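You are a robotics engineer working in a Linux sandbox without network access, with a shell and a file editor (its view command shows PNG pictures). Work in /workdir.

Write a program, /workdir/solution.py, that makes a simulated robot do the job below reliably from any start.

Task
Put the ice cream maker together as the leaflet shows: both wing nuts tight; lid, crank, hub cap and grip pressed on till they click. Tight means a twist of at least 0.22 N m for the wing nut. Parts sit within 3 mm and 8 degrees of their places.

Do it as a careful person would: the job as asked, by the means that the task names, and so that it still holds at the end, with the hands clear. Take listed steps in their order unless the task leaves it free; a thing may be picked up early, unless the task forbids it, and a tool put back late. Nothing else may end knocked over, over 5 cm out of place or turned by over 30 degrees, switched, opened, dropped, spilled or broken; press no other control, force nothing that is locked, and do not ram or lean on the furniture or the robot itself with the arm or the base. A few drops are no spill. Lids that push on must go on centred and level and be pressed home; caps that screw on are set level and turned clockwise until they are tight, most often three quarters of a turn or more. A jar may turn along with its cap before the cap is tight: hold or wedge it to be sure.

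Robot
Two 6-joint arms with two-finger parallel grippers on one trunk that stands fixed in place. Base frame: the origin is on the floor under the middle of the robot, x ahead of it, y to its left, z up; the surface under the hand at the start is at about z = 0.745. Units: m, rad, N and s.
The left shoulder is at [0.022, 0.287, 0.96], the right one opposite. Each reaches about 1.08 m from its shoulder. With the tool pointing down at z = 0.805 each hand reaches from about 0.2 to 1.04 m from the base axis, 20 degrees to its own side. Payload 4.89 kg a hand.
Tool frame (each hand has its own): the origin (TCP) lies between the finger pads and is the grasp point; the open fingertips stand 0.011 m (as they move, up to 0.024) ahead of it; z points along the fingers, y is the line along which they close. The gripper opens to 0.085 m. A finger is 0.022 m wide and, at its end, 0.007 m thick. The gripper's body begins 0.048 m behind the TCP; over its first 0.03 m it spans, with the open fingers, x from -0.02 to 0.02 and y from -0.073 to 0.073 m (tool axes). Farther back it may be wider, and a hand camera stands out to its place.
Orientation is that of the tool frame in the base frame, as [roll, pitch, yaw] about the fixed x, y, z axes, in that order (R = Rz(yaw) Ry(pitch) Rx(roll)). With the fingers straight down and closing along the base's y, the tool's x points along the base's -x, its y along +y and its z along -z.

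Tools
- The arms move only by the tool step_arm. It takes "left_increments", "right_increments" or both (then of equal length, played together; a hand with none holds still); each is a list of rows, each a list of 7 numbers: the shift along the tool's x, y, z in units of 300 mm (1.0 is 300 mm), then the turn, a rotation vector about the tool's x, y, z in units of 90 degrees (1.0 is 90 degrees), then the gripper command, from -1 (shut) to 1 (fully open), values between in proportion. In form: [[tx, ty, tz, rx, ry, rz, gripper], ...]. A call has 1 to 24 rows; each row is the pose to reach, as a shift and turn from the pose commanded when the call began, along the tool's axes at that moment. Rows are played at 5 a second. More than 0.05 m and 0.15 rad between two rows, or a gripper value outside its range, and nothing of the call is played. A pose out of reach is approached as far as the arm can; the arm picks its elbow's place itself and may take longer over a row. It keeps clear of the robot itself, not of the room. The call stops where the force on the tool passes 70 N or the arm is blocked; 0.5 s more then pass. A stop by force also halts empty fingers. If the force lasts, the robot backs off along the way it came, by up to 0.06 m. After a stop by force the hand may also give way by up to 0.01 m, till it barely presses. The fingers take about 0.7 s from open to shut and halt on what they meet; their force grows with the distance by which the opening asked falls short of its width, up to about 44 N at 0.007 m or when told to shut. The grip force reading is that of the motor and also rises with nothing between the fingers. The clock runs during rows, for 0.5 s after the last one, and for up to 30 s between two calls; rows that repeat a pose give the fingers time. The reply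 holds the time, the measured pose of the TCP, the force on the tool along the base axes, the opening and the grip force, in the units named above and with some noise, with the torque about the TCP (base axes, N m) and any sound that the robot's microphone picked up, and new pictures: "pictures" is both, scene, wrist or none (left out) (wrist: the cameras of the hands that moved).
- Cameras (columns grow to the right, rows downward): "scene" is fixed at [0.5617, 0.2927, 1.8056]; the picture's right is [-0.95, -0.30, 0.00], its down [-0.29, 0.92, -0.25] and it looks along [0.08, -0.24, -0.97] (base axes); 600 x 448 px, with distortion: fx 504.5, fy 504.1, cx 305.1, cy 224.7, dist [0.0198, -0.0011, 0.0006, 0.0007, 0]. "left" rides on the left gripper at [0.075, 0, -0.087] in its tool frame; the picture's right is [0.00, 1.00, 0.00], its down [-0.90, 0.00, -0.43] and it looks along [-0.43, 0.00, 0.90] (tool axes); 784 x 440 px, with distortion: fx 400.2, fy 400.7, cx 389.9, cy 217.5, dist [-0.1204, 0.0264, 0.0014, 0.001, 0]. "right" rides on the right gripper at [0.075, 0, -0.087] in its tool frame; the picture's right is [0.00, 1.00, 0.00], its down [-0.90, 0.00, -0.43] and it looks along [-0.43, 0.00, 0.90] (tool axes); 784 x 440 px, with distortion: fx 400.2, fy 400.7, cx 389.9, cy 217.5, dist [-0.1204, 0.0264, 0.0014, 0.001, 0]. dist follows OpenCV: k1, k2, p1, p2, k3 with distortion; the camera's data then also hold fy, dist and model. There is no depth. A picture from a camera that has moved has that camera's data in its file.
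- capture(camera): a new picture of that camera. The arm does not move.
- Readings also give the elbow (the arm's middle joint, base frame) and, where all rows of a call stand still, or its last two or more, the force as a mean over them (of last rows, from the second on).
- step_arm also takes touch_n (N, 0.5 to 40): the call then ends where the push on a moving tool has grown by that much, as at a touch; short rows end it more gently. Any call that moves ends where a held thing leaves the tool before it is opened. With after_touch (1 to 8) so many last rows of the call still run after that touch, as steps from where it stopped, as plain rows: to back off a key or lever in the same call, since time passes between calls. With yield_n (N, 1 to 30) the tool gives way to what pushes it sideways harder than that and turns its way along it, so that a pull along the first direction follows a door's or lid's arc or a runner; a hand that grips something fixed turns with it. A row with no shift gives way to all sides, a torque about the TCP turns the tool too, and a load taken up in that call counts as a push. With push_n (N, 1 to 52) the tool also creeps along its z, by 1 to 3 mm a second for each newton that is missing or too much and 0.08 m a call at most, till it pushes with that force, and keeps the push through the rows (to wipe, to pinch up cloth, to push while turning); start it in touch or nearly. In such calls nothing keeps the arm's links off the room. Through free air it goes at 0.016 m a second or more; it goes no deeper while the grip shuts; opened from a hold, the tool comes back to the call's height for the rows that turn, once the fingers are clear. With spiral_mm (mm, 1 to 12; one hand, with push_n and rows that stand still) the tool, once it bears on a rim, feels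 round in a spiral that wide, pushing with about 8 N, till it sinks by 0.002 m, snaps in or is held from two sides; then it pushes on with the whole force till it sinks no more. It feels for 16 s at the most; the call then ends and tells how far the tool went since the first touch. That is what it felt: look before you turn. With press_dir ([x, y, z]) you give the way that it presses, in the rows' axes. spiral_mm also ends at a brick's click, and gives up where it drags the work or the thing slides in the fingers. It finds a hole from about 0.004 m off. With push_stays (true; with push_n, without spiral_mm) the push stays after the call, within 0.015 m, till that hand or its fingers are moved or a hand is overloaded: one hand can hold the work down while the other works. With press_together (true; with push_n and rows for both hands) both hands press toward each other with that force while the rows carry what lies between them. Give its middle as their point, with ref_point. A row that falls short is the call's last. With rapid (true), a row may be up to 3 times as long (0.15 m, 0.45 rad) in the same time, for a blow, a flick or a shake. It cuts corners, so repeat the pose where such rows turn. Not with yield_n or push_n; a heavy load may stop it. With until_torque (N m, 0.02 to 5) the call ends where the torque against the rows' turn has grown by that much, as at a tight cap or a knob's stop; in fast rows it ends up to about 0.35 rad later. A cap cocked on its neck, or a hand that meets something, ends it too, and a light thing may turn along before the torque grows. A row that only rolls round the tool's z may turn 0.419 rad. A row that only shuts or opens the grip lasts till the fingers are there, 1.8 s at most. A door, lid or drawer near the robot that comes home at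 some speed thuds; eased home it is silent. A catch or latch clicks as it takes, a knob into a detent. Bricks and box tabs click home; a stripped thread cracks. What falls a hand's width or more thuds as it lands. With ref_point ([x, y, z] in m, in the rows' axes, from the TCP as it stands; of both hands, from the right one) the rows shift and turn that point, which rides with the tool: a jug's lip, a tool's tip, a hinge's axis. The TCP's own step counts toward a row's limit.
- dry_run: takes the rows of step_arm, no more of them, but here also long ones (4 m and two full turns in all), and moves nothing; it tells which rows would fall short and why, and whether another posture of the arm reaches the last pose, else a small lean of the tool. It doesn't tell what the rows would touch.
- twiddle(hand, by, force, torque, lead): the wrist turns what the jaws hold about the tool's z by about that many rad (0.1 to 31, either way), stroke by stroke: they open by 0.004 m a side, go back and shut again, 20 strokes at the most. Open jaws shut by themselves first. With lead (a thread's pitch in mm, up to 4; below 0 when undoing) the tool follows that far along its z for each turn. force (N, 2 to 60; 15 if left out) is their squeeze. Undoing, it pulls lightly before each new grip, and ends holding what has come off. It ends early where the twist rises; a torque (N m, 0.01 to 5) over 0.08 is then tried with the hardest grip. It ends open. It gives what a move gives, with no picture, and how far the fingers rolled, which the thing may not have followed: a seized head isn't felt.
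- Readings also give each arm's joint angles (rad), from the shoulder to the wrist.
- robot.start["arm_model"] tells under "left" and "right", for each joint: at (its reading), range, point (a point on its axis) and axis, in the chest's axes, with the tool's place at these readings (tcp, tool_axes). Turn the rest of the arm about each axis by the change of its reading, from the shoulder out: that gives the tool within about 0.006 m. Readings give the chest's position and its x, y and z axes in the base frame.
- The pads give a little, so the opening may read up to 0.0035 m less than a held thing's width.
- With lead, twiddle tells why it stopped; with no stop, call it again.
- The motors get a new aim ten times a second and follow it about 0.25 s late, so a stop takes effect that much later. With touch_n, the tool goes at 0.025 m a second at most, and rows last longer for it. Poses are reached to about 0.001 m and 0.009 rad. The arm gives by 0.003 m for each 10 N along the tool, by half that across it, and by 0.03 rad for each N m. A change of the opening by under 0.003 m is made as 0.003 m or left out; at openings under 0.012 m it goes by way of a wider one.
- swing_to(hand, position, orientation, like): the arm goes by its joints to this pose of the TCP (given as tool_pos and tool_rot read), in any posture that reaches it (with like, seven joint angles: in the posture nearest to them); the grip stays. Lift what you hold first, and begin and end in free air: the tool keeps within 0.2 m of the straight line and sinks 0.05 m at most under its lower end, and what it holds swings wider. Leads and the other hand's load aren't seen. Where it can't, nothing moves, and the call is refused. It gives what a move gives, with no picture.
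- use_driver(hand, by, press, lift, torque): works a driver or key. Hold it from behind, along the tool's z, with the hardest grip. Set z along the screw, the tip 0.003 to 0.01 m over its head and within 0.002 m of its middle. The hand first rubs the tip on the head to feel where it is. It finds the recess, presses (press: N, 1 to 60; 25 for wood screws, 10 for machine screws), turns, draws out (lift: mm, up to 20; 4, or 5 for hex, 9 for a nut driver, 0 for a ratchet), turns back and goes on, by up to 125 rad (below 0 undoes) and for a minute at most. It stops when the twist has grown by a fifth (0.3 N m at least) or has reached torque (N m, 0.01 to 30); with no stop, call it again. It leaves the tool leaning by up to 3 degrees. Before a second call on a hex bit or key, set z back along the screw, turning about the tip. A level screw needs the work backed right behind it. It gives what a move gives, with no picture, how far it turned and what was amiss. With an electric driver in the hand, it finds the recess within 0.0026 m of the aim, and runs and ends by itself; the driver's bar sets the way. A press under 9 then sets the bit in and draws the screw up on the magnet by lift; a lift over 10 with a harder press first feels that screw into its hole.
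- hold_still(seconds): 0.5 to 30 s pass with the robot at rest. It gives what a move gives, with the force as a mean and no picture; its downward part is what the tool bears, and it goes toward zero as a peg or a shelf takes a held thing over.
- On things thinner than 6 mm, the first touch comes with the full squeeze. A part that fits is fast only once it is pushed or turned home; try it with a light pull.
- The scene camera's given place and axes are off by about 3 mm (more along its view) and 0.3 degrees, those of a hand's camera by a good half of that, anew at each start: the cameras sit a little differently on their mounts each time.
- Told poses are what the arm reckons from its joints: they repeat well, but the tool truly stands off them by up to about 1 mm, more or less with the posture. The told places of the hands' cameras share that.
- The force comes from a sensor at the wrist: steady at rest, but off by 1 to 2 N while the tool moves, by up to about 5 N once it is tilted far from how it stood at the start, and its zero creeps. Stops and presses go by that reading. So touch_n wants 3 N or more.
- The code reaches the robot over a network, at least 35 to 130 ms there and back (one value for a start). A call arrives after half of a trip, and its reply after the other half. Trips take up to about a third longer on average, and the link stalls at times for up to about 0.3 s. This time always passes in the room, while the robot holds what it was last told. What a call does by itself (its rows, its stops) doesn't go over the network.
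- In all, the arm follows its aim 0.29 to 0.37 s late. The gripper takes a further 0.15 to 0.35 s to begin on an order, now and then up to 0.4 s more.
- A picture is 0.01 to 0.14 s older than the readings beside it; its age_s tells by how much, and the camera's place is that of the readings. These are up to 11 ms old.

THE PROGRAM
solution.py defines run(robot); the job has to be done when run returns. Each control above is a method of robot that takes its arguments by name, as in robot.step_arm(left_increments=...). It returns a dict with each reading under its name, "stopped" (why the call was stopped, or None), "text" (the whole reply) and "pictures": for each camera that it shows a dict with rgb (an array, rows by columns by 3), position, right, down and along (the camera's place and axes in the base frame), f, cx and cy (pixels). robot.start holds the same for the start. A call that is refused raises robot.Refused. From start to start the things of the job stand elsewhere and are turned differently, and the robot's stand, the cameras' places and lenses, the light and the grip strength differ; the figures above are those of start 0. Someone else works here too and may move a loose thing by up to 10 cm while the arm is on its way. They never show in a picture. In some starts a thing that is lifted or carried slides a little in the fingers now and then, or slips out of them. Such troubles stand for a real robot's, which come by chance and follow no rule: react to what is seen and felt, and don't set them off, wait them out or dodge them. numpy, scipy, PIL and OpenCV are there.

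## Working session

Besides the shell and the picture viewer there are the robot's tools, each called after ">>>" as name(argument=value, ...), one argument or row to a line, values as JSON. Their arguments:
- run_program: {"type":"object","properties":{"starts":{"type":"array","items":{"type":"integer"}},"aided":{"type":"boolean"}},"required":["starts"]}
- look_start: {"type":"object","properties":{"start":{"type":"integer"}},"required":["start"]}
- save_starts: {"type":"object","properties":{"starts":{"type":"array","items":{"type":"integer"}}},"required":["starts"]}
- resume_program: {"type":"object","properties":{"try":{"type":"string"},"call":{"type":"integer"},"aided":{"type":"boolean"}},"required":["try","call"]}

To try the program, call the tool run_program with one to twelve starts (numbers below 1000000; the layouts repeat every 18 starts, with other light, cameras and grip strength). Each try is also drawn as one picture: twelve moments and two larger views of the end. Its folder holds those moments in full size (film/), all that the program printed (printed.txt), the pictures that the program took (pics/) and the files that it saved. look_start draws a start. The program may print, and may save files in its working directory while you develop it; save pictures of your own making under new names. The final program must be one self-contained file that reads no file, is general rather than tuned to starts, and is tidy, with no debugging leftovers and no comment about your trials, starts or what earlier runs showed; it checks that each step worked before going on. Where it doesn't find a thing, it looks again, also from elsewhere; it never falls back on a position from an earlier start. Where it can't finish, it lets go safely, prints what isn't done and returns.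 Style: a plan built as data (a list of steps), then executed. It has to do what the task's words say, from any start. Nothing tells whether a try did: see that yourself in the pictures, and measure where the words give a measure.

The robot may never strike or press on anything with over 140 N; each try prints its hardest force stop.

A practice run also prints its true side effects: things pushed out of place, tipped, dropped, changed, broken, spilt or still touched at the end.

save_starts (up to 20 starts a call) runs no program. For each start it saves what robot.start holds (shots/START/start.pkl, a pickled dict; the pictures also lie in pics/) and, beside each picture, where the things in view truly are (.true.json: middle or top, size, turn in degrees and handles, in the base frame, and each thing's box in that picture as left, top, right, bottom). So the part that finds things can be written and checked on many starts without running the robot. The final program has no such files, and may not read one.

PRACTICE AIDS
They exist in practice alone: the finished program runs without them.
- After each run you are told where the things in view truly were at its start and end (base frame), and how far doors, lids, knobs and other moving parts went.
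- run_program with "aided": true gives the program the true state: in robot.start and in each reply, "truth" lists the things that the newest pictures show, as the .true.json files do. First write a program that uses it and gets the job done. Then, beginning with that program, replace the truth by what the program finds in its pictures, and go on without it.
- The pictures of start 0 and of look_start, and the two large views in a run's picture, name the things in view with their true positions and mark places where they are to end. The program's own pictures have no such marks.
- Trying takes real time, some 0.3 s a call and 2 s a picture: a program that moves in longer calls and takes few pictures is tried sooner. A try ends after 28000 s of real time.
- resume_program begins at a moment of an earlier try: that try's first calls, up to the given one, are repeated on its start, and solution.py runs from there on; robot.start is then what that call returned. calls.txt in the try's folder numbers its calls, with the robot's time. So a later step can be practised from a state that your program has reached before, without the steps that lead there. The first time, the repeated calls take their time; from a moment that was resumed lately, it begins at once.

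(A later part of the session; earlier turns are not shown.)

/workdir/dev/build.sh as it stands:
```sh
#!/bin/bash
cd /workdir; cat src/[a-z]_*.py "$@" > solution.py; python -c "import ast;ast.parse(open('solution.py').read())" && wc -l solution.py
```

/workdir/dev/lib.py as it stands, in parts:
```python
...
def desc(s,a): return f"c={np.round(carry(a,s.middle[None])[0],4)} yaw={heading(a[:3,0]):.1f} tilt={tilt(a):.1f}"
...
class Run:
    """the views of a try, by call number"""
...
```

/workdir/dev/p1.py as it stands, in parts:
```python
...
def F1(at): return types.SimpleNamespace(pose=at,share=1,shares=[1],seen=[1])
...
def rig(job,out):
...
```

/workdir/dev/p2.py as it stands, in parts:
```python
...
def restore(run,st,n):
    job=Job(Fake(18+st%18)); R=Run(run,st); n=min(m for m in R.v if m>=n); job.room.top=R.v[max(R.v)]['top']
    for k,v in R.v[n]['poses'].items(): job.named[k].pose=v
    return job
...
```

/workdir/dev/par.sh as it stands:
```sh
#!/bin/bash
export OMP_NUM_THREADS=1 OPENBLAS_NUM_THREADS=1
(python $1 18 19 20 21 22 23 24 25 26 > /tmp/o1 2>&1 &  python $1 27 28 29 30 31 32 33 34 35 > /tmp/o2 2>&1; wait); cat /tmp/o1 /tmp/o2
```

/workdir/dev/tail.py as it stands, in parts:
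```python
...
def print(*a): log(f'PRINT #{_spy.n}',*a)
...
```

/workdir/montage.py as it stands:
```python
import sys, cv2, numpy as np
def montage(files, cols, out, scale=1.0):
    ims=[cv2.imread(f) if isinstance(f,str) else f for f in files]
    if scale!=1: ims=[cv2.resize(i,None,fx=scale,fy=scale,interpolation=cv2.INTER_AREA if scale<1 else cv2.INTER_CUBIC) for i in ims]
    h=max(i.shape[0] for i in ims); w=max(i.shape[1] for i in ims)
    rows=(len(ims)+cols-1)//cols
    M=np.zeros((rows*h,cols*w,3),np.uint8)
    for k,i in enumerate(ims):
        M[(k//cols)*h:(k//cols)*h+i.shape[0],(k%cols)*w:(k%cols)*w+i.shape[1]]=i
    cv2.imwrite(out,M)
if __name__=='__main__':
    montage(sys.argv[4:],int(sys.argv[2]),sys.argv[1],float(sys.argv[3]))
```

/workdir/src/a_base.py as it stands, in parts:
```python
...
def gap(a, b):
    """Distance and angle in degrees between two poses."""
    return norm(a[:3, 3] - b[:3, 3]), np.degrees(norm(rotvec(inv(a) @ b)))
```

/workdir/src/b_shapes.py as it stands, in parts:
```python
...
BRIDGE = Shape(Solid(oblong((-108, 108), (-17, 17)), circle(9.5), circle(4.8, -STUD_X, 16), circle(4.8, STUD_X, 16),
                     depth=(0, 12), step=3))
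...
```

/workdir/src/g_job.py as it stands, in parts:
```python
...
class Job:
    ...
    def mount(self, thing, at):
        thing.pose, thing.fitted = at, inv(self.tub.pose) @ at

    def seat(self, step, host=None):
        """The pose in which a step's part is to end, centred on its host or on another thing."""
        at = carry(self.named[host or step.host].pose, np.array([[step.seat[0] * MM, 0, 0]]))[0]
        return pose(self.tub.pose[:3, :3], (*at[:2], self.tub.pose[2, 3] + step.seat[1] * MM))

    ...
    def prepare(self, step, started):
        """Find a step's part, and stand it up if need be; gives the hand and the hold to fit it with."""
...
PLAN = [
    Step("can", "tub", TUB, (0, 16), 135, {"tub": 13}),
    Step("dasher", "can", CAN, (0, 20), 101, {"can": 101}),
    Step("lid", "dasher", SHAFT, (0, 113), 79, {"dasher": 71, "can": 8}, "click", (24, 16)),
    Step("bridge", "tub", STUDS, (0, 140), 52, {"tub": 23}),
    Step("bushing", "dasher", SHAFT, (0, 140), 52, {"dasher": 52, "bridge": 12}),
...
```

```bash
cd /workdir; cat src/g_job.py
```

```text
# ---------------------------------------------------------------- the job

SURVEY = ((0.5, 0.1), (0.66, 0.1), (0.82, 0.14), (0.82, 0.42), (0.66, 0.42), (0.5, 0.42))
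LEANS = (0, 15, -15, 30, -30)
PROBES = np.vstack([circle(1.5, count=4), circle(3.2, count=7)]) * MM  # where to feel for a hole that was missed
WIGGLE = np.array([turn(Z, 50 * k)[:3, 0] * min(k, 48 - 2 * k) * 0.135 * MM for k in range(1, 25)])  # a spiral, out and in
PITCH = 1.25 * MM
TIGHT, TIGHT_ENOUGH = 0.34, 0.27  # N m: the twist to aim at, and the least to accept; 0.22 is asked for
LAST_ROLL = 150  # degrees of the wrist at which a stroke on a nut ends
ATTEMPTS = 14


def things():
    """All that stands on the table, in groups that look alike, in the order in which they are sought."""
    nut = (Pinch((0, 0, 6.5), 17.8, 3.5, ALONG_Y), Pinch((0, 0, 13), 43, 4, ALONG_X))
    bridge = tuple(Pinch((x, 0, 12), 34, 10, ALONG_Y, LEANS) for x in (0, 35, -35, 70, -70))
    return [
        [Thing("leaflet", LEAFLET, ("steel",), 2)],
        [Thing("tub", TUB, ("walnut", "red"), 2)],
        [Thing("right board", RAIL_BOARD, ("board",), 2)],
        [Thing("left board", PEG_BOARD, ("board",), 2)],
        [Thing("bridge", BRIDGE, ("red",), 2, bridge),
         Thing("crank", CRANK, ("red",), 1, (Pinch((0, 0, 12), 26, 8, ALONG_Y, LEANS), Pinch((PIN_X, 0, 37), 7, 4, ALONG_X)))],
        [Thing("dasher", DASHER, ("steel",), 2, (Pinch((0, 0, 152), 10, 12, leans=LEANS), Pinch((0, 0, 115), 10, 8))),
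         Thing("lid", LID, ("steel",), 0, (Pinch((0, 0, 18), 28, 5, leans=LEANS[:3]),)),
         Thing("can", CAN, ("steel",), 0, (Pinch((0, 0, 92), 76, 12, leans=LEANS),))],
        [Thing("bushing", BUSHING, ("brass",), 0, (Pinch((0, 0, 16.5), 30, 3.5), Pinch((0, 0, 5), 18, 4))),
         Thing("hub cap", CAP, ("brass",), 0, (Pinch((0, 0, 6.5), 22, 3.5),), 0.5)],
        [Thing("grip", GRIP, ("walnut",), 0, (Pinch((0, 0, 36), 26.4, 11, leans=LEANS),), 0.5)],
        [Thing("first wing nut", NUT, ("steel",), 2, nut, 0.36)],
        [Thing("second wing nut", NUT, ("steel",), 2, nut, 0.36)],
    ]


@dataclass(eq=False)
class Step:
    """One part and where it goes; lengths in mm."""
    part: str
    host: str  # the thing that it goes into or onto
    guide: Shape  # the piece of the host to aim at
    seat: tuple  # x and z of its place in the tub's frame
    entry: float  # how far above that place it can first meet anything
    ledges: dict  # the things that it can catch on, each with the height above its place at which it would
    finish: str = "lay"  # "lay", "click" or "screw"
    top: tuple = ()  # for a click: the height of the face to press on, and how far apart the fingertips are then
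    pushes: tuple = (12, 22)  # for a click: the forces in N to try while the part is still in the fingers


class Job:
    def __init__(self, robot):
        self.latest, self.groups = dict(robot.start), things()
        self.room = Room([thing for group in self.groups for thing in group])
        self.named = {thing.name: thing for thing in self.room.things}
        self.tub = self.named["tub"]
        self.hands = [Hand(robot, side, self.room, self.latest) for side in ("left", "right")]
        scene = robot.start["pictures"]["scene"]
        self.overview = View(scene, camera_pose(scene))
        balance([self.overview])
        self.sweeps = 0
        self.misses = 0  # how often in a row the fingers have failed to get hold of a part
        self.fast = set()  # the steps whose parts have clicked or are tight

    @property
    def assembly(self):
        return [thing for thing in self.room.things if thing is self.tub or thing.fitted is not None]

    def use(self, hand):
        """Get the other hand out of this one's way."""
        for other in self.hands:
            if other is not hand:
                other.park()
        return hand

    def hands_for(self, thing):
        return sorted(self.hands, key=lambda hand: norm((thing.middle - hand.base)[:2]))

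    # ---- finding things

    def sweep(self, hand):
        """Pictures of one side of the table; each sweep takes them from other places."""
        yaw, (dx, dz) = (0, 35, -35)[self.sweeps % 3], ((0, 0), (0.04, -0.03), (-0.04, -0.02))[self.sweeps % 3]
        self.use(hand)
        views = []
        for x, y in SURVEY:
            hand.travel(hand.raised(shift(x + dx, 0.02 + y * hand.sign, 1.08 + dz) @ turn(Z, yaw * hand.sign) @ DOWN, 0))
            views.append(hand.look())
        if not self.sweeps:
            hand.calibrate(views)
        return views

    def find_tub(self, views):
        """Measure the tub where it stood; if it isn't there, seek it all over the table."""
        before = self.tub.pose
        fit = before is not None and self.fit_tub(views)
        if not fit or fit.share < 0.4:
            for thing in self.assembly:
                thing.pose = None
            shape = TUB if self.named["bridge"].fitted is None else SPANNED_TUB
            fit = self.room.search(replace(self.tub, shape=shape), views)[1]
        if not fit and before is None:
            raise Trouble("the tub can't be found")
        self.move_tub(fit.pose if fit else before)
        if self.named["can"].fitted is None:
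            self.move_tub(label_side(self.tub.pose, views, self.room.bodies([self.tub])))
        else:
            self.move_tub(min((self.tub.pose @ half for half in HALF_TURNS), key=lambda at: gap(at, before)[1]))

    def find_boards(self, views):
        """Find the two boards; each has its pegs on the same side of it."""
        boards = [self.named["right board"], self.named["left board"]]
        self.room.survey([[board] for board in boards], views)
        found = [board.pose for board in boards]
        if all(at is not None for at in found):
            found.sort(key=lambda at: at[1, 3])
        for board, at in zip(boards, found):
            if at is not None:
                board.pose = shift(*at[:2, 3], TABLE) @ turn(Z, heading(at[:3, 0]) % 180 - 180)

    def survey(self):
        """Look the whole table over, and find the tub and all loose parts afresh."""
        views = [view for hand in self.hands for view in self.sweep(hand)]
        self.sweeps += 1
        self.room.find_table(views)
        for thing in self.room.things:
            if thing.loose and thing.fitted is None:
                thing.pose = None
        self.room.survey([[self.named["leaflet"]]], [*views, self.overview])
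        self.find_tub(views)
        self.find_boards(views)
        self.room.survey([group for group in self.groups if group[0].loose], views, tries=min(3 * self.sweeps, 9))

    def locate(self, thing):
        """Measure from close by how a loose part lies; look farther afield if it isn't there."""
        earlier, surveys = [], 0
        for attempt in range(8):
            if thing.pose is None and surveys < 3:
                self.survey()
                surveys += 1
            if thing.pose is None:
                continue
            marks = carry(thing.pose, thing.shape.outposts(20))
            marks[:, 2] = np.maximum(marks[:, 2], BOARD + 0.005)
            views = []
            for hand in self.hands_for(thing):
                with contextlib.suppress(Trouble):
                    views = views or self.use(hand).look_round(marks, 0.16 + thing.shape.radius, 3, skip=[thing], avoid=earlier)
            fit = views and self.room.search(thing, views, near=thing.middle)[1]
            fit = fit and self.room.polish(thing, fit.pose, views)
            if fit and fit.share > thing.plain and min(fit.shares) > 0.6 * thing.plain:
                thing.pose = fit.pose
                return
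            fit = views and not earlier and self.room.search(thing, views)[1]
            thing.pose, earlier = (fit.pose, views) if fit else (None, [])
        raise Lost(f"the {thing.name} can't be found")

    # ---- measuring the ice cream maker

    def move_tub(self, at):
        """Reckon the tub to stand here, with all that sits in it."""
        self.tub.pose = level(at)
        self.tub.pose[2, 3] = np.clip(at[2, 3], TABLE - 1.5 * MM, TABLE + 1.5 * MM)
        for thing in self.assembly:
            if thing is not self.tub:
                thing.pose = self.tub.pose @ thing.fitted

    def mount(self, thing, at):
        thing.pose, thing.fitted = at, inv(self.tub.pose) @ at

    def seat(self, step, host=None):
        """The pose in which a step's part is to end, centred on its host or on another thing."""
        at = carry(self.named[host or step.host].pose, np.array([[step.seat[0] * MM, 0, 0]]))[0]
        return pose(self.tub.pose[:3, :3], (*at[:2], self.tub.pose[2, 3] + step.seat[1] * MM))

    def fit_tub(self, views, offset=(0, 0)):
        start = shift(*offset, 0) @ self.tub.pose
        return refine(TUB, start, views, self.room.bodies([self.tub]), (4, 4, 1, 0.003, 0.003, 2), start)

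    def inspect(self, hand, step, count=3, avoid=()):
        """Look at a step's place from several sides, and measure the tub and the piece to aim at."""
        host = self.named[step.host]
        for _ in range(3):
            guide = carry(host.pose, step.guide.hull)
            radius = max(norm((guide - guide.mean(0))[:, :2]).max(), 0.02)
            marks = np.c_[guide.mean(0)[:2] + circle(radius, count=12), np.full(12, guide[:, 2].max() + 0.004)]
            views = self.use(hand).look_round(marks, 0.15 + radius, count, avoid=avoid,
                                              skip=self.assembly + [self.named[step.part]])
            fit = self.fit_tub(views)
            if fit.share < 0.42:
                fit = max(fit, *[self.fit_tub(views, offset) for offset in circle(0.008, count=6)], key=lambda f: f.share)
            if fit.share > 0.3:
                self.move_tub(fit.pose)
                self.sight(step, views)
                return views
            self.survey()
        raise Trouble("the tub can't be measured")

    def sight(self, step, views):
        host = self.named[step.host]
        give = (1.5, 1.5, 0.003, 0.003, 0.003, 0.7 if step.guide is STUDS else 0.003)
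        fit = refine(step.guide, host.pose, views, self.room.bodies(), give, blurs=(3, 2, 1.3, 1, 0.8))
        if fit.share > 0.3 and max(fit.seen) > 0.2:
            self.move_tub(fit.pose) if host is self.tub else self.mount(host, level(fit.pose))
        return fit

    def at_place(self, step, at, within=0.02):
        """Whether a pose of a step's part is about over its place."""
        return at is not None and norm((at - self.seat(step))[:2, 3]) < within

    def engaged(self, step, at):
        """Whether a step's part in this pose is past all that it could catch on."""
        past = min(step.ledges.values()) - (1 if step.finish == "screw" else 3.5)
        return self.at_place(step, at, 0.005) and (at - self.seat(step))[2, 3] < past * MM

    def seated(self, step, at):
        off, alike = inv(self.seat(step)) @ at, self.named[step.part].alike
        period = 360 / alike if alike and step.finish != "screw" else 1
        askew = abs((heading(off[:3, 0]) + period / 2) % period - period / 2)
        return norm(off[:3, 3]) < 2.7 * MM and max(tilt(off), askew) < 6

    def examine(self, step, views):
        """The best fit of a part that is in or on its place."""
        thing, seat = self.named[step.part], self.seat(step)
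        spin = heading(thing.pose[:3, 0]) - heading(seat[:3, 0])
        spins = range(0, 180, 20) if step.finish == "screw" and step not in self.fast else [0]
        starts = [shift(0, 0, up * MM) @ seat @ turn(Z, spin + more) for up in (0, 5, *step.ledges.values()) for more in spins]
        fits = [refine(thing.shape, start, views, self.room.bodies([thing]), (2, 2, 2, 2, 2, 5))
                for start in [*starts, thing.pose]]
        return max(fits, key=lambda fit: fit.share + 0.05 * (fit is fits[0]))

    def check(self, hand, step):
        """See how a part sits that was left at its place; if it isn't plain to see, go by how it was felt to sit."""
        thing, views = self.named[step.part], []
        for count in (2, 3):
            views = self.inspect(hand, step, count, views)
            fit = self.examine(step, views)
            seen = fit.share > 0.8 * thing.plain
            if seen and self.seated(step, fit.pose):
                break
        if seen:
            self.mount(thing, fit.pose)
        elif not self.engaged(step, thing.pose):
            thing.pose = thing.fitted = None

    def gauge(self, hand, hold, view):
        """See in a picture whether the part has slid down or swung in the fingers, and reckon with it if so."""
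        thing, tool = hand.load, view.eye @ inv(hand.lens.eye)
        bare = copy.copy(view)
        bare.riders = view.riders[:-1]
        believed, down = tool @ hand.held_at, unit(tool[2, 1] * tool[:3, 1] - Z)
        pivot = pose(np.c_[np.cross(tool[:3, 1], down), tool[:3, 1], down], carry(believed, np.array([hold.pinch.at]) * MM)[0])
        lever = carry(inv(pivot) @ believed, thing.shape.middle[None])[0, 0]
        swings = (0, -8, -16, -28) if abs(lever) > 0.015 else (0,)
        fits = [refine(thing.shape, pivot @ shift(0, 0, slid * MM) @ turn(Y, swung * np.sign(lever)) @ inv(pivot) @ believed,
                       [bare], self.room.bodies(), (0.05, 0.05, 3, 0.02, 5 if thing.shape.radius > 0.04 else 0.02, 0.02), pivot)
                for slid in np.arange(0, min(thing.shape.radius / MM / 2, 34), 4) for swung in swings]
        best = max(fits, key=lambda fit: fit.share + 0.08 * (fit is fits[0]))
        moved = inv(pivot) @ best.pose @ inv(believed) @ pivot
        if best.share > max(thing.plain, 0.42) and best.seen[0] > 0.3 and (moved[2, 3] > 2.2 * MM or tilt(moved) > 3):
            hand.held_at = inv(tool) @ best.pose
        return best

    # ---- picking up and putting down

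    def take(self, hand, thing, hold):
        """Close the fingers on a part."""
        tool = thing.pose @ inv(hold.at)
        self.use(hand).grip(hold.opening)
        hand.travel(tool @ shift(0, 0, -0.05))
        fit = refine(thing.shape, thing.pose, [hand.look()], self.room.bodies([thing]), (1, 1, 0.3, 0.5, 0.5, 1),
                     blurs=(2, 1.3, 0.8))
        if fit.seen[0] > 0.3 and fit.share < 0.55 * thing.plain and thing.fitted is None:
            thing.pose = None
            raise Trouble(f"the {thing.name} has moved")
        self.misses += 1
        for back, speed in ((0.008, 0.025), (0, 0.015)):
            stopped = hand.slide(tool @ shift(0, 0, -back), speed, touch_n=5)
            if stopped and gap(hand.tool, tool)[0] > 0.0025:
                raise Trouble(f"the fingers met something on their way to the {thing.name}")
        if hold.grazes:
            growth = fingertip(hold.pinch.width * MM) - fingertip(hold.opening)
            if not stopped:
                hand.slide(shift(0, 0, -3 * MM) @ hand.tool @ shift(0, 0, growth), 0.004, touch_n=3)
            hand.slide(hand.tool @ shift(0, 0, -growth))
        missed = (inv(hand.tool) @ tool)[:3, 3] * (1, 0, 1)
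< truncated lines 287-336 >
...s

        choices = [hold for pinch in thing.pinches for hold in lifting_holds(pinch, lying, skewed)]
        goals, costs = resting_goals(self.room, thing, lying[2, :3], 2 if last else 6)
        if last:
            better = np.array([tilt(goal) < tilt(lying) - 25 for goal in goals], bool)
            goals, costs = goals[better], costs[better]
        ways = [(hand, best_hold(hand, thing, choices, goals, costs, 0.03, None if last else suits)) for hand in self.hands]
        return min((way for way in ways if way[1]), key=lambda way: way[1].cost, default=None)

    def stand_up(self, step):
        """Move a part to a free spot, and turn it as nearly upright as one hold allows; tells whether there is a way."""
        hand, hold = self.hold_to_stand(step) or self.hold_to_stand(step, skewed=True) or (None, None)
        if hold:
            self.take(hand, self.named[step.part], hold)
            self.lift(hand)
            self.set_down(hand, hold.goal, hold)
        return bool(hold)

    def drag(self, thing):
        """Set the fingertips on a part that they can't get round, and draw it to where they can."""
        self.misses, choices = 0, drags(self.hands, thing)
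        for hand in self.hands_for(thing):
            tool, way = best_drag(hand, thing, *choices) or (None, None)
            if tool is not None:
                self.use(hand).grip(0)
                hand.travel(shift(0, 0, 0.025) @ tool)
                self.land(hand, tool)
                hand.bear_down(5, np.outer(np.clip(np.linspace(-0.4, 1.1, 24), 0, 1), way))
                thing.pose = shift(way) @ thing.pose
                hand.let_go()
                return
        raise Trouble(f"the fingers can't get at the {thing.name}")

    def prepare(self, step, started):
        """Find a step's part, and stand it up if need be; gives the hand and the hold to fit it with."""
        thing = self.named[step.part]
        for _ in range(6):
            if thing.fitted is None:
                self.locate(thing)
            if not thing.alike:
                thing.pose = thing.pose @ turn(Z, heading(thing.pose[2, :2]))
            awkward = self.misses > 1 and thing.fitted is None
            choice = not awkward and self.hold_to_fit(step, thing.pinches[1:] if started else thing.pinches[:1])
            if choice:
                return choice
            if awkward or not self.stand_up(step):
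                self.drag(thing)
        raise Trouble(f"the {thing.name} won't stand")

    # ---- fitting

    def height(self, hand, step):
        """How far the held part is above its place, in mm."""
        return ((hand.tool @ hand.held_at)[2, 3] - self.seat(step)[2, 3]) / MM

    def hover(self, hand, hold, step):
        """Bring the held part over its place; gives its pose in that place."""
        goal = pose(hold.goal[:3, :3], self.seat(step)[:3, 3])
        if hand.load.alike and step.finish != "screw":
            goal = min((self.seat(step) @ half for half in HALF_TURNS), key=lambda at: gap(at, goal)[1])
        hand.travel(shift(0, 0, (step.entry + 14) * MM) @ goal @ inv(hand.held_at))
        view = hand.look()
        self.gauge(hand, hold, view)
        fit = self.fit_tub([view])
        if fit.seen[0] > 0.3 and (fit.share < 0.2 or fit.share > 0.4 and gap(fit.pose, self.tub.pose)[0] > 0.005):
            raise Trouble("the tub has moved")
        hand.settle(shift(0, 0, (step.entry + 7) * MM) @ goal @ inv(hand.held_at))
        return goal

    def lower(self, hand, goal, height, speed=0.008):
        """Take the held part to a height in mm over a pose; tells whether it touched something on the way."""
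        return hand.slide(shift(0, 0, height * MM) @ goal @ inv(hand.held_at), speed, touch_n=4)

    def feel_top(self, hand, goal, step, top):
        """Touch the stud with the nut's rim, to learn just how far the nut stands out of the fingers."""
        aside = shift(5 * MM * hand.tool[:3, 1]) @ goal
        hand.slide(shift(0, 0, (top + 5) * MM) @ aside @ inv(hand.held_at))
        if not self.lower(hand, aside, top - 5, 0.005):
            raise Trouble(f"the {step.part} doesn't meet its stud")
        hand.held_at = inv(hand.tool) @ shift(0, 0, (top - self.height(hand, step)) * MM) @ hand.tool @ hand.held_at
        hand.slide(shift(0, 0, 3 * MM) @ hand.tool)

    def dip(self, hand, goal, step, ledge):
        """Bring the held part's foot over a rim aslant, low edge first, and right it; tells whether it got past."""
        leans = np.array([goal @ turn(X, 12), goal @ turn(X, -12)])
        leaning = leans[np.argmin(strain(hand, shift(0, 0, (ledge + 11) * MM) @ leans @ inv(hand.held_at)))]
        to_low_edge = unit(leaning[:3, 2] * (1, 1, 0)) * MM
        self.lower(hand, shift(-3 * to_low_edge) @ leaning, ledge + 11, 0.025)
        hand.tare()
        for aside, height in ((-3, 2), (1.5, 1), (1.5, -10)):
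            self.lower(hand, shift(aside * to_low_edge) @ leaning, ledge + height)
        if self.height(hand, step) < ledge - 7:
            self.lower(hand, goal, ledge - 15, 0.02)
        return self.height(hand, step) < ledge - 7

    def drop(self, hand, goal, step, ledge):
        """Lower the held part straight from just over a ledge; tells whether it got past."""
        past = ledge - (1.7 if step.finish == "screw" else 3.5)
        if not self.lower(hand, goal, ledge + 3, 0.025):
            hand.settle(shift(0, 0, (ledge + 3) * MM) @ goal @ inv(hand.held_at))
        hand.tare()
        self.lower(hand, goal, past - 2)
        if self.height(hand, step) > past:
            hand.bear_down(5 if step.guide is STUDS else 7)
        if self.height(hand, step) > past:
            hand.bear_down(4, WIGGLE)
        return self.height(hand, step) < past

    def pass_ledge(self, hand, goal, step, ledge):
        """Get the held part past a ledge, feeling round for the hole if need be; gives its pose in its place."""
        aim = goal
        for probe in PROBES:
            if (self.dip if step.guide is CAN else self.drop)(hand, aim, step, ledge):
                hand.ease()
                return aim if step.guide is CAN else pose(aim[:3, :3], (*(hand.tool @ hand.held_at)[:2, 3], aim[2, 3]))
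            aim = shift(*probe, 0) @ goal
            hand.slide(shift(0, 0, max(5, ledge + 5 - self.height(hand, step)) * MM) @ hand.tool)
            self.lower(hand, aim, self.height(hand, step), 0.025)
        raise Trouble(f"the {step.part} won't go into its place")

    def insert(self, hand, goal, step):
        """Lower the held part into its place by touch."""
        for name, ledge in step.ledges.items():
            goal = pose(goal[:3, :3], self.seat(step, name)[:3, 3])
            if step.finish == "screw":
                self.feel_top(hand, goal, step, ledge)
            goal = self.pass_ledge(hand, goal, step, ledge)
        if step.finish != "screw" and self.height(hand, step) > 7:
            self.lower(hand, goal, 6, 0.025)
        if step.finish != "screw":
            self.lower(hand, goal, -15)

    def lay(self, hand, step):
        for newtons in (6, 14, 25, 40):
            if self.height(hand, step) > 1.6:
                hand.bear_down(newtons, WIGGLE / 2)
        hand.let_go()

    def press(self, hand, forces):
        """Push down harder and harder till a click is heard."""
        before = hand.clicks
        for newtons in forces:
            if hand.clicks <= before:
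                hand.bear_down(newtons)

    def click(self, hand, step):
        """Press the part home: in the fingers if that is easy, else with the fingertips on its top."""
        thing, at = hand.load, hand.tool @ hand.held_at
        self.press(hand, step.pushes)
        clicks = hand.clicks
        hand.let_go()
        if min(clicks, hand.clicks) < 1:
            height, apart = step.top
            hand.grip(apart * MM)
            thing.pose, top = at, carry(at, np.array([[0, 0, height * MM]]))[0]
            tools = [reach_for((turned @ hand.tool)[:3, :3], top, apart, 0) for turned in (swing(hand.tool[:3, 2], -Z), np.eye(4))]
            tool = tools[0 if hand.reaches(tools[0], shift(0, 0, 0.04) @ tools[0]) else 1]
            hand.slide(shift(0, 0, 0.03) @ tool, 0.05)
            self.land(hand, tool)
            self.press(hand, (25, 36, 45, 52))
            if hand.clicks < 1:  # the arm's give makes this about 10 N more than push_n allows
                hand.slide(shift(0, 0, -5 * MM) @ hand.tool, 0.004)
            hand.let_go()
        if hand.clicks < 1:
            raise Trouble(f"the {step.part} didn't click")
        self.fast.add(step)

    def regrip(self, hand, at):
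        """Open the fingers, turn them back, and take the nut by the ends of its wings; at is where it stands."""
        nut = hand.unload()
        back = 180 if hand.width > 0.02 else 270 if np.degrees(hand.roll) > 270 - LAST_ROLL else 90
        hand.grip(0.058)
        hand.twist(-back, 23)
        hand.held_at = next(fitting_holds(nut.pinches[1])).at
        hand.settle(pose(level(hand.tool @ hand.held_at)[:3, :3], at) @ inv(hand.held_at))
        hand.tare()
        hand.grip(0)
        if abs(hand.width - nut.pinches[1].width * MM) > 3.5 * MM:
            hand.grip(0.058)
            raise Trouble(f"the fingers didn't close on the {nut.name} as they should")
        hand.load, hand.held_width, nut.pose = nut, hand.width, None
        hand.ease()

    def tighten(self, hand):
        """Twist the nut on by little steps while it resists; tells whether it is tight."""
        twists = []
        while np.degrees(hand.roll) < LAST_ROLL + 16 and (len(twists) < 8 or twists[-1] > 0.09):
            hand.twist(3, 1.5)
            twists.append(hand.resistance)
            stalled = len(twists) > 5 and twists[-6] > max(0.12, twists[-1] - 0.03)
            if twists[-1] > TIGHT or stalled and twists[-1] > TIGHT_ENOUGH:
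                return True
            if stalled:
                raise Trouble("the tub turns along with the nut")
        return False

    def stroke(self, hand, **options):
        """Turn the nut till the wrist is at its end; tells whether it is tight."""
        for _ in range(12):
            left = LAST_ROLL - np.degrees(hand.roll)
            if left < 5:
                break
            if (hand.resistance > 0.12 or hand.twist(min(left, 95), 8, until_torque=0.1, **options)) and self.tighten(hand):
                return True
            hand.ease()
        return False

    def screw(self, hand, step):
        """Start the nut under a light push, then turn it down by half turns."""
        hand.bear_down(3)
        height = self.height(hand, step) * MM
        for count in range(24):
            start, roll = hand.tool[:2, 3], hand.roll
            if self.stroke(hand, **({"push_n": 3} if count < 2 else {})):
                self.fast.add(step)
                hand.let_go()
                return
            height = max(height - PITCH * (hand.roll - roll) / (2 * np.pi), 0)
            self.regrip(hand, (*(start + hand.tool[:2, 3]) / 2, self.seat(step)[2, 3] + height))
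        raise Trouble(f"the {step.part} doesn't get tight")

    # ---- a whole step

    def fit(self, step):
        """Do a step, or what is left of it."""
        thing = self.named[step.part]
        if self.tub.pose is None:
            self.survey()
        if thing.fitted is not None and self.done(self.hands_for(thing)[0], step):
            return
        started = step.finish == "screw" and self.engaged(step, thing.pose)
        hand, hold = self.prepare(step, started)
        if thing.fitted is None:
            self.inspect(hand, step)
        self.take(hand, thing, hold)
        if not started:
            self.lift(hand)
            goal, hand.clicks = self.hover(hand, hold, step), 0
            self.insert(hand, goal, step)
        getattr(self, step.finish)(hand, step)
        self.mount(thing, thing.pose)
        if not self.done(hand, step):
            raise Trouble(f"the {step.part} isn't in its place")

    def done(self, hand, step):
        """Whether a step's part is home: seen in its place, and clicked or tight where it has to be."""
        thing = self.named[step.part]
        self.check(hand, step)
        if thing.pose is None or not (self.seated(step, thing.pose) if step.finish == "lay" else step in self.fast):
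            return False
        self.mount(thing, level(pose(thing.pose[:3, :3], (*thing.pose[:2, 3], self.seat(step)[2, 3]))))
        return True

    def recover(self, step):
        """Put down what is held, and get the hands up and clear."""
        thing = self.named[step.part]
        for hand in self.hands:
            with contextlib.suppress(Trouble):
                if hand.load and not self.engaged(step, hand.tool @ hand.held_at):
                    self.set_down(hand, hand.taken_from)
            with contextlib.suppress(Trouble):
                if hand.load:
                    hand.slide(shift(0, 0, TABLE - hand.tool[2, 3]) @ hand.tool, 0.025, touch_n=4)
            with contextlib.suppress(Trouble):
                if hand.tool[2, 3] < 1.04 or hand.jaw < 1:
                    hand.let_go()
                    hand.play(hand.way(hand.tool, hand.raised(hand.tool, 1.06)))
        if self.at_place(step, thing.pose):
            self.mount(thing, thing.pose)
        elif thing.pose is not None and self.room.distance(carry(thing.pose, thing.shape.hull), [thing]).min() > 0.008:
            thing.pose = None


PLAN = [
    Step("can", "tub", TUB, (0, 16), 135, {"tub": 13}),
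    Step("dasher", "can", CAN, (0, 20), 101, {"can": 101}),
    Step("lid", "dasher", SHAFT, (0, 113), 79, {"dasher": 71, "can": 8}, "click", (24, 16)),
    Step("bridge", "tub", STUDS, (0, 140), 52, {"tub": 23}),
    Step("bushing", "dasher", SHAFT, (0, 140), 52, {"dasher": 52, "bridge": 12}),
    Step("first wing nut", "tub", FORE_STUD, (STUD_X, 152), 11, {"tub": 11}, "screw"),
    Step("second wing nut", "tub", HIND_STUD, (-STUD_X, 152), 11, {"tub": 11}, "screw"),
    Step("crank", "dasher", SHAFT, (0, 161), 31, {"dasher": 31}, "click", (21.6, 15)),
    Step("hub cap", "dasher", SHAFT, (0, 182.6), 10, {"dasher": 9.4}, "click", (18, 0), (8,)),
    Step("grip", "crank", PIN, (PIN_X, 182.6), 24.5, {"crank": 24.4}, "click", (50, 0)),
]


def run(robot):
    job, left = Job(robot), list(PLAN)
    attempts = ATTEMPTS
    while left and attempts:
        try:
            job.fit(left[0])
            left, attempts = left[1:], ATTEMPTS
        except Exception as trouble:  # whatever went wrong, the hands must let go safely
            print(f"{left[0].part}: {trouble}")
            job.recover(left[0])
            attempts = 0 if isinstance(trouble, Lost) else attempts - 1
    for hand in job.hands:
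        with contextlib.suppress(Trouble):
            hand.park()
    print("Not done: " + ", ".join(step.part for step in left) if left else "The ice cream maker is put together.")
```

```bash
cd /workdir; grep -E "PRINT|END|Error" runs/028_start135/log.txt | cut -c1-220 | head -60; cat dev/p2.py; cat dev/p1.py; nproc
```

```text
PRINT #202 bridge: the bridge has moved
PRINT #317 bridge: the bridge won't stand
PRINT #397 bridge: the bridge won't stand
PRINT #477 bridge: the bridge won't stand
PRINT #557 bridge: the bridge won't stand
PRINT #637 bridge: the bridge won't stand
PRINT #717 bridge: the bridge won't stand
PRINT #797 bridge: the bridge won't stand
PRINT #870 bridge: the fingers can't get at the bridge
PRINT #950 bridge: the bridge won't stand
PRINT #984 bridge: the fingers can't get at the bridge
PRINT #1064 bridge: the bridge won't stand
PRINT #1144 bridge: the bridge won't stand
PRINT #1224 bridge: the bridge won't stand
PRINT #1227 Not done: bridge, bushing, first wing nut, second wing nut, crank, hub cap, grip
END t 2481.7 real 2513 cpu 257 MB 497
from p1 import *
def restore(run,st,n):
    job=Job(Fake(18+st%18)); R=Run(run,st); n=min(m for m in R.v if m>=n); job.room.top=R.v[max(R.v)]['top']
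    for k,v in R.v[n]['poses'].items(): job.named[k].pose=v
    return job
if __name__=='__main__':
    job=restore(20,56,217); step=PLAN[5]; th=job.named[step.part]; print(desc(NUT,th.pose), desc(TUB,job.tub.pose))
    for hand in job.hands:
        for hold in holds(th.pinches[0],(0,)):
            tool=th.pose@inv(hold.at)
            goals=np.array([job.seat(step)@turn(Z,s) for s in range(0,360,45)]); tools=goals@inv(hold.at)
            print(hand.side,strain(hand,tool[None]),room_to_take(hand,th,hold),hand.clearance([tool],0.004,[th]),strain(hand,tools).round(1),(hand.clearance(shift(0,0,0.004)@tools,0.016,[th])*1000).round(1))
"""run every step offline from the poses seen earlier, with a stand-in robot"""
from fake import *
NM={'ice cream maker leaflet':'leaflet','ice cream maker tub':'tub','second ice cream maker parts board':'right board','first ice cream maker parts board':'left board','freezer bridge':'bridge','dasher':'dasher','cream can lid':'lid','cream can':'can','freezer crank':'crank','shaft bushing':'bushing','hub cap':'hub cap','crank grip':'grip','wing nut':'first wing nut','wing nut 2':'second wing nut'}
import types
def F1(at): return types.SimpleNamespace(pose=at,share=1,shares=[1],seen=[1])
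def setup(st):
    job=Job(Fake(st)); cache=f'/workdir/data/setup{st}.pkl'
    if not os.path.exists(cache):
        d=dataset(st+18); vs=survey_views(d,False); balance(vs[:6]); balance(vs[6:]); job.room.find_table(vs)
        P=pickle.load(open(f'/workdir/data/poses{st+18}.pkl','rb')); P.update(pickle.load(open(f'/workdir/data/close{st}.pkl','rb')))
        for k,v in P.items(): job.named[NM[k]].pose=v
        for k in ('right board','left board'): job.named[k].pose=true_pose(d['truth'][[a for a,b in NM.items() if b==k][0]])
        t=job.tub; t.pose=label_side(t.pose,vs,job.room.bodies())
        pickle.dump((job.room.top,{k:t.pose for k,t in job.named.items()}),open(cache,'wb'))
    job.room.top,P=pickle.load(open(cache,'rb'))
    for k,v in P.items(): job.named[k].pose=v
    return job
def rig(job,out):
    job.locate=lambda thing:None
    job.gauge=lambda *a,**k:None
    job.fit_tub=lambda v,*a:F1(job.tub.pose); job.sight=lambda *a:None; job.feel_top=lambda *a:None
    job.examine=lambda step,v:F1(job.seat(step))
    def take(hand,thing,hold):
        out.append(f"{hand.side[0]}{thing.name.split()[-1][:3]}({tilt(thing.pose):.0f}>{tilt(hold.goal):.0f} L{180-tilt(thing.pose@inv(hold.at)):.0f}>{180-tilt(hold.goal@inv(hold.at)):.0f} o{hold.opening*1000-hold.pinch.width:.0f} c{hold.cost:.0f})" if hold.cost>6.5 or tilt(thing.pose)>25 and thing.shape is not GRIP else '.')
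        job.robot_width(hold.pinch.width*MM); Job.take(job,hand,thing,hold)
    job.take=take
    def drag(thing):
        p=thing.pose[:3,3]; Job.drag(job,thing); out.append(f'drag{np.round((thing.pose[:3,3]-p)[:2]*1000)}')
    job.drag=drag
    r=job.hands[0].robot
    def rw(w): r.least=w
    job.robot_width=rw
    def regrip(hand,at):
        r.least=0.043; Job.regrip(job,hand,at); r.strokes+=1
    job.regrip=regrip
    def stroke(hand,**k):
        Job.stroke(job,hand,**k); job.tighten(hand); return r.strokes%3==2 and not setattr(r,'strokes',0)
    job.stroke=stroke
    def set_down(hand,goal,hold=None):
        hand.travel(shift(0,0,0.025)@goal@inv(hand.held_at)); hand.slide(goal@inv(hand.held_at)); hand.let_go()
    job.set_down=set_down
if __name__=='__main__':
  import lib
  lib.refine=lambda shape,at,*a,**k: F1(at)
  for st in map(int,sys.argv[1:]):
    job=setup(st); out=[]; t0=time.time(); rig(job,out)
    for step in PLAN:
        thing=job.named[step.part]
        try: job.fit(step)
        except Trouble as e:
            out.append(f'!!{step.part}: {e}'); job.recover(step); job.mount(thing,job.seat(step))
    print(st%18,f"{time.time()-t0:.0f}s t={job.latest['time_s']:.0f}",' '.join(out))
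2
```

```bash
cd /workdir; sed -n 285,340p src/g_job.py; grep -n "class Run" -A22 dev/*.py | head -50
```

```text
            hand.slide(hand.tool @ shift(0, 0, -growth))
        missed = (inv(hand.tool) @ tool)[:3, 3] * (1, 0, 1)
        hand.tare()
        hand.grip(0)
        if hand.width < 0.003 and thing.fitted is not None:
            thing.pose = thing.fitted = None
        if abs(hand.width - hold.pinch.width * MM) > 0.003:
            hand.grip(hold.opening)
            raise Trouble(f"the fingers didn't close on the {thing.name} as they should")
        hand.load, hand.held_at, hand.held_width = thing, shift(missed) @ hold.at, hand.width
        hand.taken_from, thing.pose, thing.fitted, self.misses = thing.pose, None, None, 0
        return fit

    def lift(self, hand):
        hand.slide(shift(0, 0, 0.035) @ hand.tool, 0.05)

    def land(self, hand, tool):
        """Go down to about this pose, till the hand touches something."""
        for height, speed, newtons in ((0.007, 0.025, 4), (-0.005, 0.008, 3), (-0.04, 0.012, 3)):
            if hand.slide(shift(0, 0, height) @ tool, speed, touch_n=newtons):
                break

    def set_down(self, hand, goal, hold=None):
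        """Put the held part down in this pose."""
        hand.travel(shift(0, 0, 0.025) @ goal @ inv(hand.held_at))
        if hold:
            self.gauge(hand, hold, hand.look())
        self.land(hand, goal @ inv(hand.held_at))
        hand.let_go()

    def hold_to_fit(self, step, pinches):
        """The hand and the hold with which a step's part can go straight to its place, if there are such."""
        thing = self.named[step.part]
        spins = range(0, 360, 15 if step.finish == "screw" or not thing.alike else 360 // thing.alike)
        goals = np.array([self.seat(step) @ turn(Z, spin) for spin in spins])
        choices = [hold for pinch in pinches for hold in fitting_holds(pinch)]
        for hand in self.hands_for(thing):
            hold = tilt(thing.pose) < 25 and best_hold(hand, thing, choices, goals, 0, (step.entry + 15) * MM)
            if hold:
                return hand, hold
        return None

    def hold_to_stand(self, step, last=False, skewed=False):
        """The hand and the hold with which a step's part is best set on a free spot, from which it can go on."""
        thing = self.named[step.part]
        lying = thing.pose

        def suits(goal):
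            thing.pose = goal if not 15 < tilt(goal) < 30 else level(goal)
            fits = self.hold_to_fit(step, thing.pinches[:1]) if tilt(goal) < 30 else self.hold_to_stand(step, True)
            thing.pose = lying
            return fits

        choices = [hold for pinch in thing.pinches for hold in lifting_holds(pinch, lying, skewed)]
        goals, costs = resting_goals(self.room, thing, lying[2, :3], 2 if last else 6)
        if last:
dev/lib.py:35:class Run:
dev/lib.py-36-    """the views of a try, by call number"""
dev/lib.py-37-    def __init__(s,run,st):
dev/lib.py-38-        s.dir=glob.glob(f'/workdir/runs/{int(run):03d}_start{st}')[0]; s.v={d['n']:d for d in pickle.load(open(s.dir+'/views.pkl','rb'))}
dev/lib.py-39-        s.f=dict(zip(sorted(s.v),sorted([f for f in glob.glob(s.dir+'/pics/*.png') if '/000_' not in f and 'scene' not in f],key=lambda f:int(os.path.basename(f).split('_')[0]))))
dev/lib.py-40-        s.lens={d['side']:(d['lens'],d['tuning']) for d in s.v.values()}
dev/lib.py-41-    def view(s,n,load=True):
dev/lib.py-42-        d=s.v[n]; f=s.f[n]; p=json.load(open(f[:-3]+'json')); p['rgb']=cv2.imread(f)[:,:,::-1]
dev/lib.py-43-        tool=d['eye']@inv(d['lens']); lens,tuning=s.lens[d['side']]; S={t.name:t.shape for g in things() for t in g}
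dev/lib.py-44-        riders=[(a,tool@b) for a,b in gripper(d['width'])]+([(S[d['load']],tool@d['held'])] if load and d['load'] else [])
dev/lib.py-45-        v=View(p,tool@lens,riders,tuning); v.tool=tool; return v
dev/lib.py-46-    def room(s,n):
dev/lib.py-47-        room=Room([t for g in things() for t in g]); room.top=s.v[max(s.v)]['top']; room.named={t.name:t for t in room.things}
dev/lib.py-48-        for t in room.things: t.pose=s.v[n]['poses'][t.name]
dev/lib.py-49-        return room
dev/lib.py-50-    def upto(s,n,k=3): return [s.view(m) for m in [m for m in sorted(s.v) if m<=n][-k:]]
```

```bash
cd /workdir; dev/build.sh; cd dev; cat > p8.py <<'E'
from p2 import *
import lib
lib.refine=lambda shape,at,*a,**k: F1(at)
R=Run(28,135); ns=sorted(R.v); seen=[]
for n in ns:
    if n<202: continue
    P=R.v[n]['poses']; b=P.get('bridge')
    if b is None or any(gap(b,s)[0]<0.004 for s in seen): continue
    seen.append(b)
    job=restore(28,135,n)
    for s in PLAN[:3]: job.mount(job.named[s.part],job.seat(s))
    out=[]; rig(job,out); t0=time.time()
    try: job.prepare(PLAN[3],False)
    except Trouble as e: out.append(f'!!{e}')
    print(n,desc(BRIDGE,b),f'{time.time()-t0:.0f}s',' '.join(out),flush=True)
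    if len(seen)>7: break
E
OMP_NUM_THREADS=1 timeout 550 python p8.py
```

```text
2160 solution.py
202 c=[ 0.9264 -0.0232  0.7551] yaw=-88.8 tilt=18.8 2s lbri(19>25 L20>21 o24 c29) lbri(25>0 L25>1 o24 c4)
232 c=[ 0.9484 -0.0996  0.7504] yaw=-90.8 tilt=0.5 5s rbri(1>25 L15>31 o10 c86) .
246 c=[ 0.9912 -0.0997  0.7494] yaw=-91.0 tilt=0.0 15s drag[-30. -52.] drag[  0. -60.]
259 c=[ 1.0029 -0.134   0.7502] yaw=-93.5 tilt=0.0 4s drag[-52. -30.]
272 c=[ 1.0093 -0.1438  0.7498] yaw=-93.9 tilt=0.0 3s drag[-52. -30.]
278 c=[ 1.0076 -0.1401  0.7487] yaw=-93.8 tilt=0.4 1s !!the fingers can't get at the bridge
293 c=[ 1.0209 -0.1398  0.7499] yaw=-94.0 tilt=0.0 10s drag[-52. -30.] drag[-30. -52.]
306 c=[ 1.0113 -0.1284  0.7499] yaw=-92.4 tilt=0.0 24s drag[-52. -30.] drag[-30. -52.] drag[  0. -60.] rbri(0>0 L30>30 o24 c61) .
```

```bash
cd /workdir; time dev/par.sh dev/p1.py > /tmp/p1.txt; grep -E '!!|Error|Trace' /tmp/p1.txt; cut -c1-200 /tmp/p1.txt
```

```text
0 10s t=586 . . . . . . . rcra(92>12 L50>43 o24 c7) . . . .
1 9s t=563 . . . . . . . . . . .
2 13s t=630 . . . . . . . . rcra(90>12 L50>41 o24 c7) . rcap(89>25 L40>24 o24 c21) . . .
3 10s t=582 . . . . . . . rcra(90>12 L50>42 o24 c6) . . rgri(87>0 L42>47 o24 c8) .
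4 13s t=638 . . . . . . lnut(90>25 L0>65 o24 c32) . . . . rgri(87>0 L20>67 o24 c9) .
5 9s t=568 . . . . . . . . . . .
6 14s t=621 . . . . . lnut(129>129 L10>10 o24 c33) lnut(129>25 L60>44 o24 c24) . . . . . rgri(112>0 L60>52 o24 c9) .
7 21s t=666 . . . . lbus(179>179 L0>0 o24 c61) lbus(179>90 L40>49 o24 c35) lbus(90>0 L40>50 o24 c5) . . . rnut(37>0 L22>15 o24 c2) . rcra(90>12 L50>42 o24 c6) . . . .
8 15s t=668 . . . . . . . lcra(95>12 L51>46 o24 c6) . lcap(179>90 L60>29 o24 c38) rcap(90>25 L40>25 o24 c18) . . .
9 14s t=698 . ldas(99>99 L30>30 o24 c66) ldas(99>0 L33>70 o24 c9) . . lbri(19>25 L20>21 o24 c29) lbri(25>0 L25>1 o24 c4) . . . . . rcra(93>12 L50>44 o24 c7) . . . rgri(86>0 L33>56 o24 c8) .
10 8s t=554 . . . . . . . . . rgri(88>0 L40>48 o24 c7) .
11 14s t=654 . . . rbri(13>0 L20>22 o24 c19) . . . lnut(0>0 L10>10 o24 c7) . rcra(90>12 L50>42 o24 c6) . . . .
12 10s t=578 . . . . . . . . . . .
13 19s t=631 . . . . . rnut(43>0 L23>61 o24 c7) . drag[ 0. 60.] rnut(90>25 L0>65 o24 c30) . . . . . .
14 12s t=622 . . . . . . rnut(128>25 L50>53 o24 c24) rnut(25>0 L10>15 o24 c1) . rcra(90>12 L50>41 o24 c6) . . . .
15 12s t=612 . . . . . . . . rcra(91>12 L50>42 o24 c7) . . rgri(84>0 L33>54 o24 c7) .
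16 12s t=647 . . . . lbus(61>0 L13>60 o24 c8) . . . rnut(39>0 L30>9 o24 c3) . rcra(92>12 L50>43 o24 c7) . . . .
17 11s t=581 . . . . . rnut(21>0 L31>50 o24 c8) . . . . . .
real	1m54.459s
user	3m42.937s
sys	0m3.521s
```

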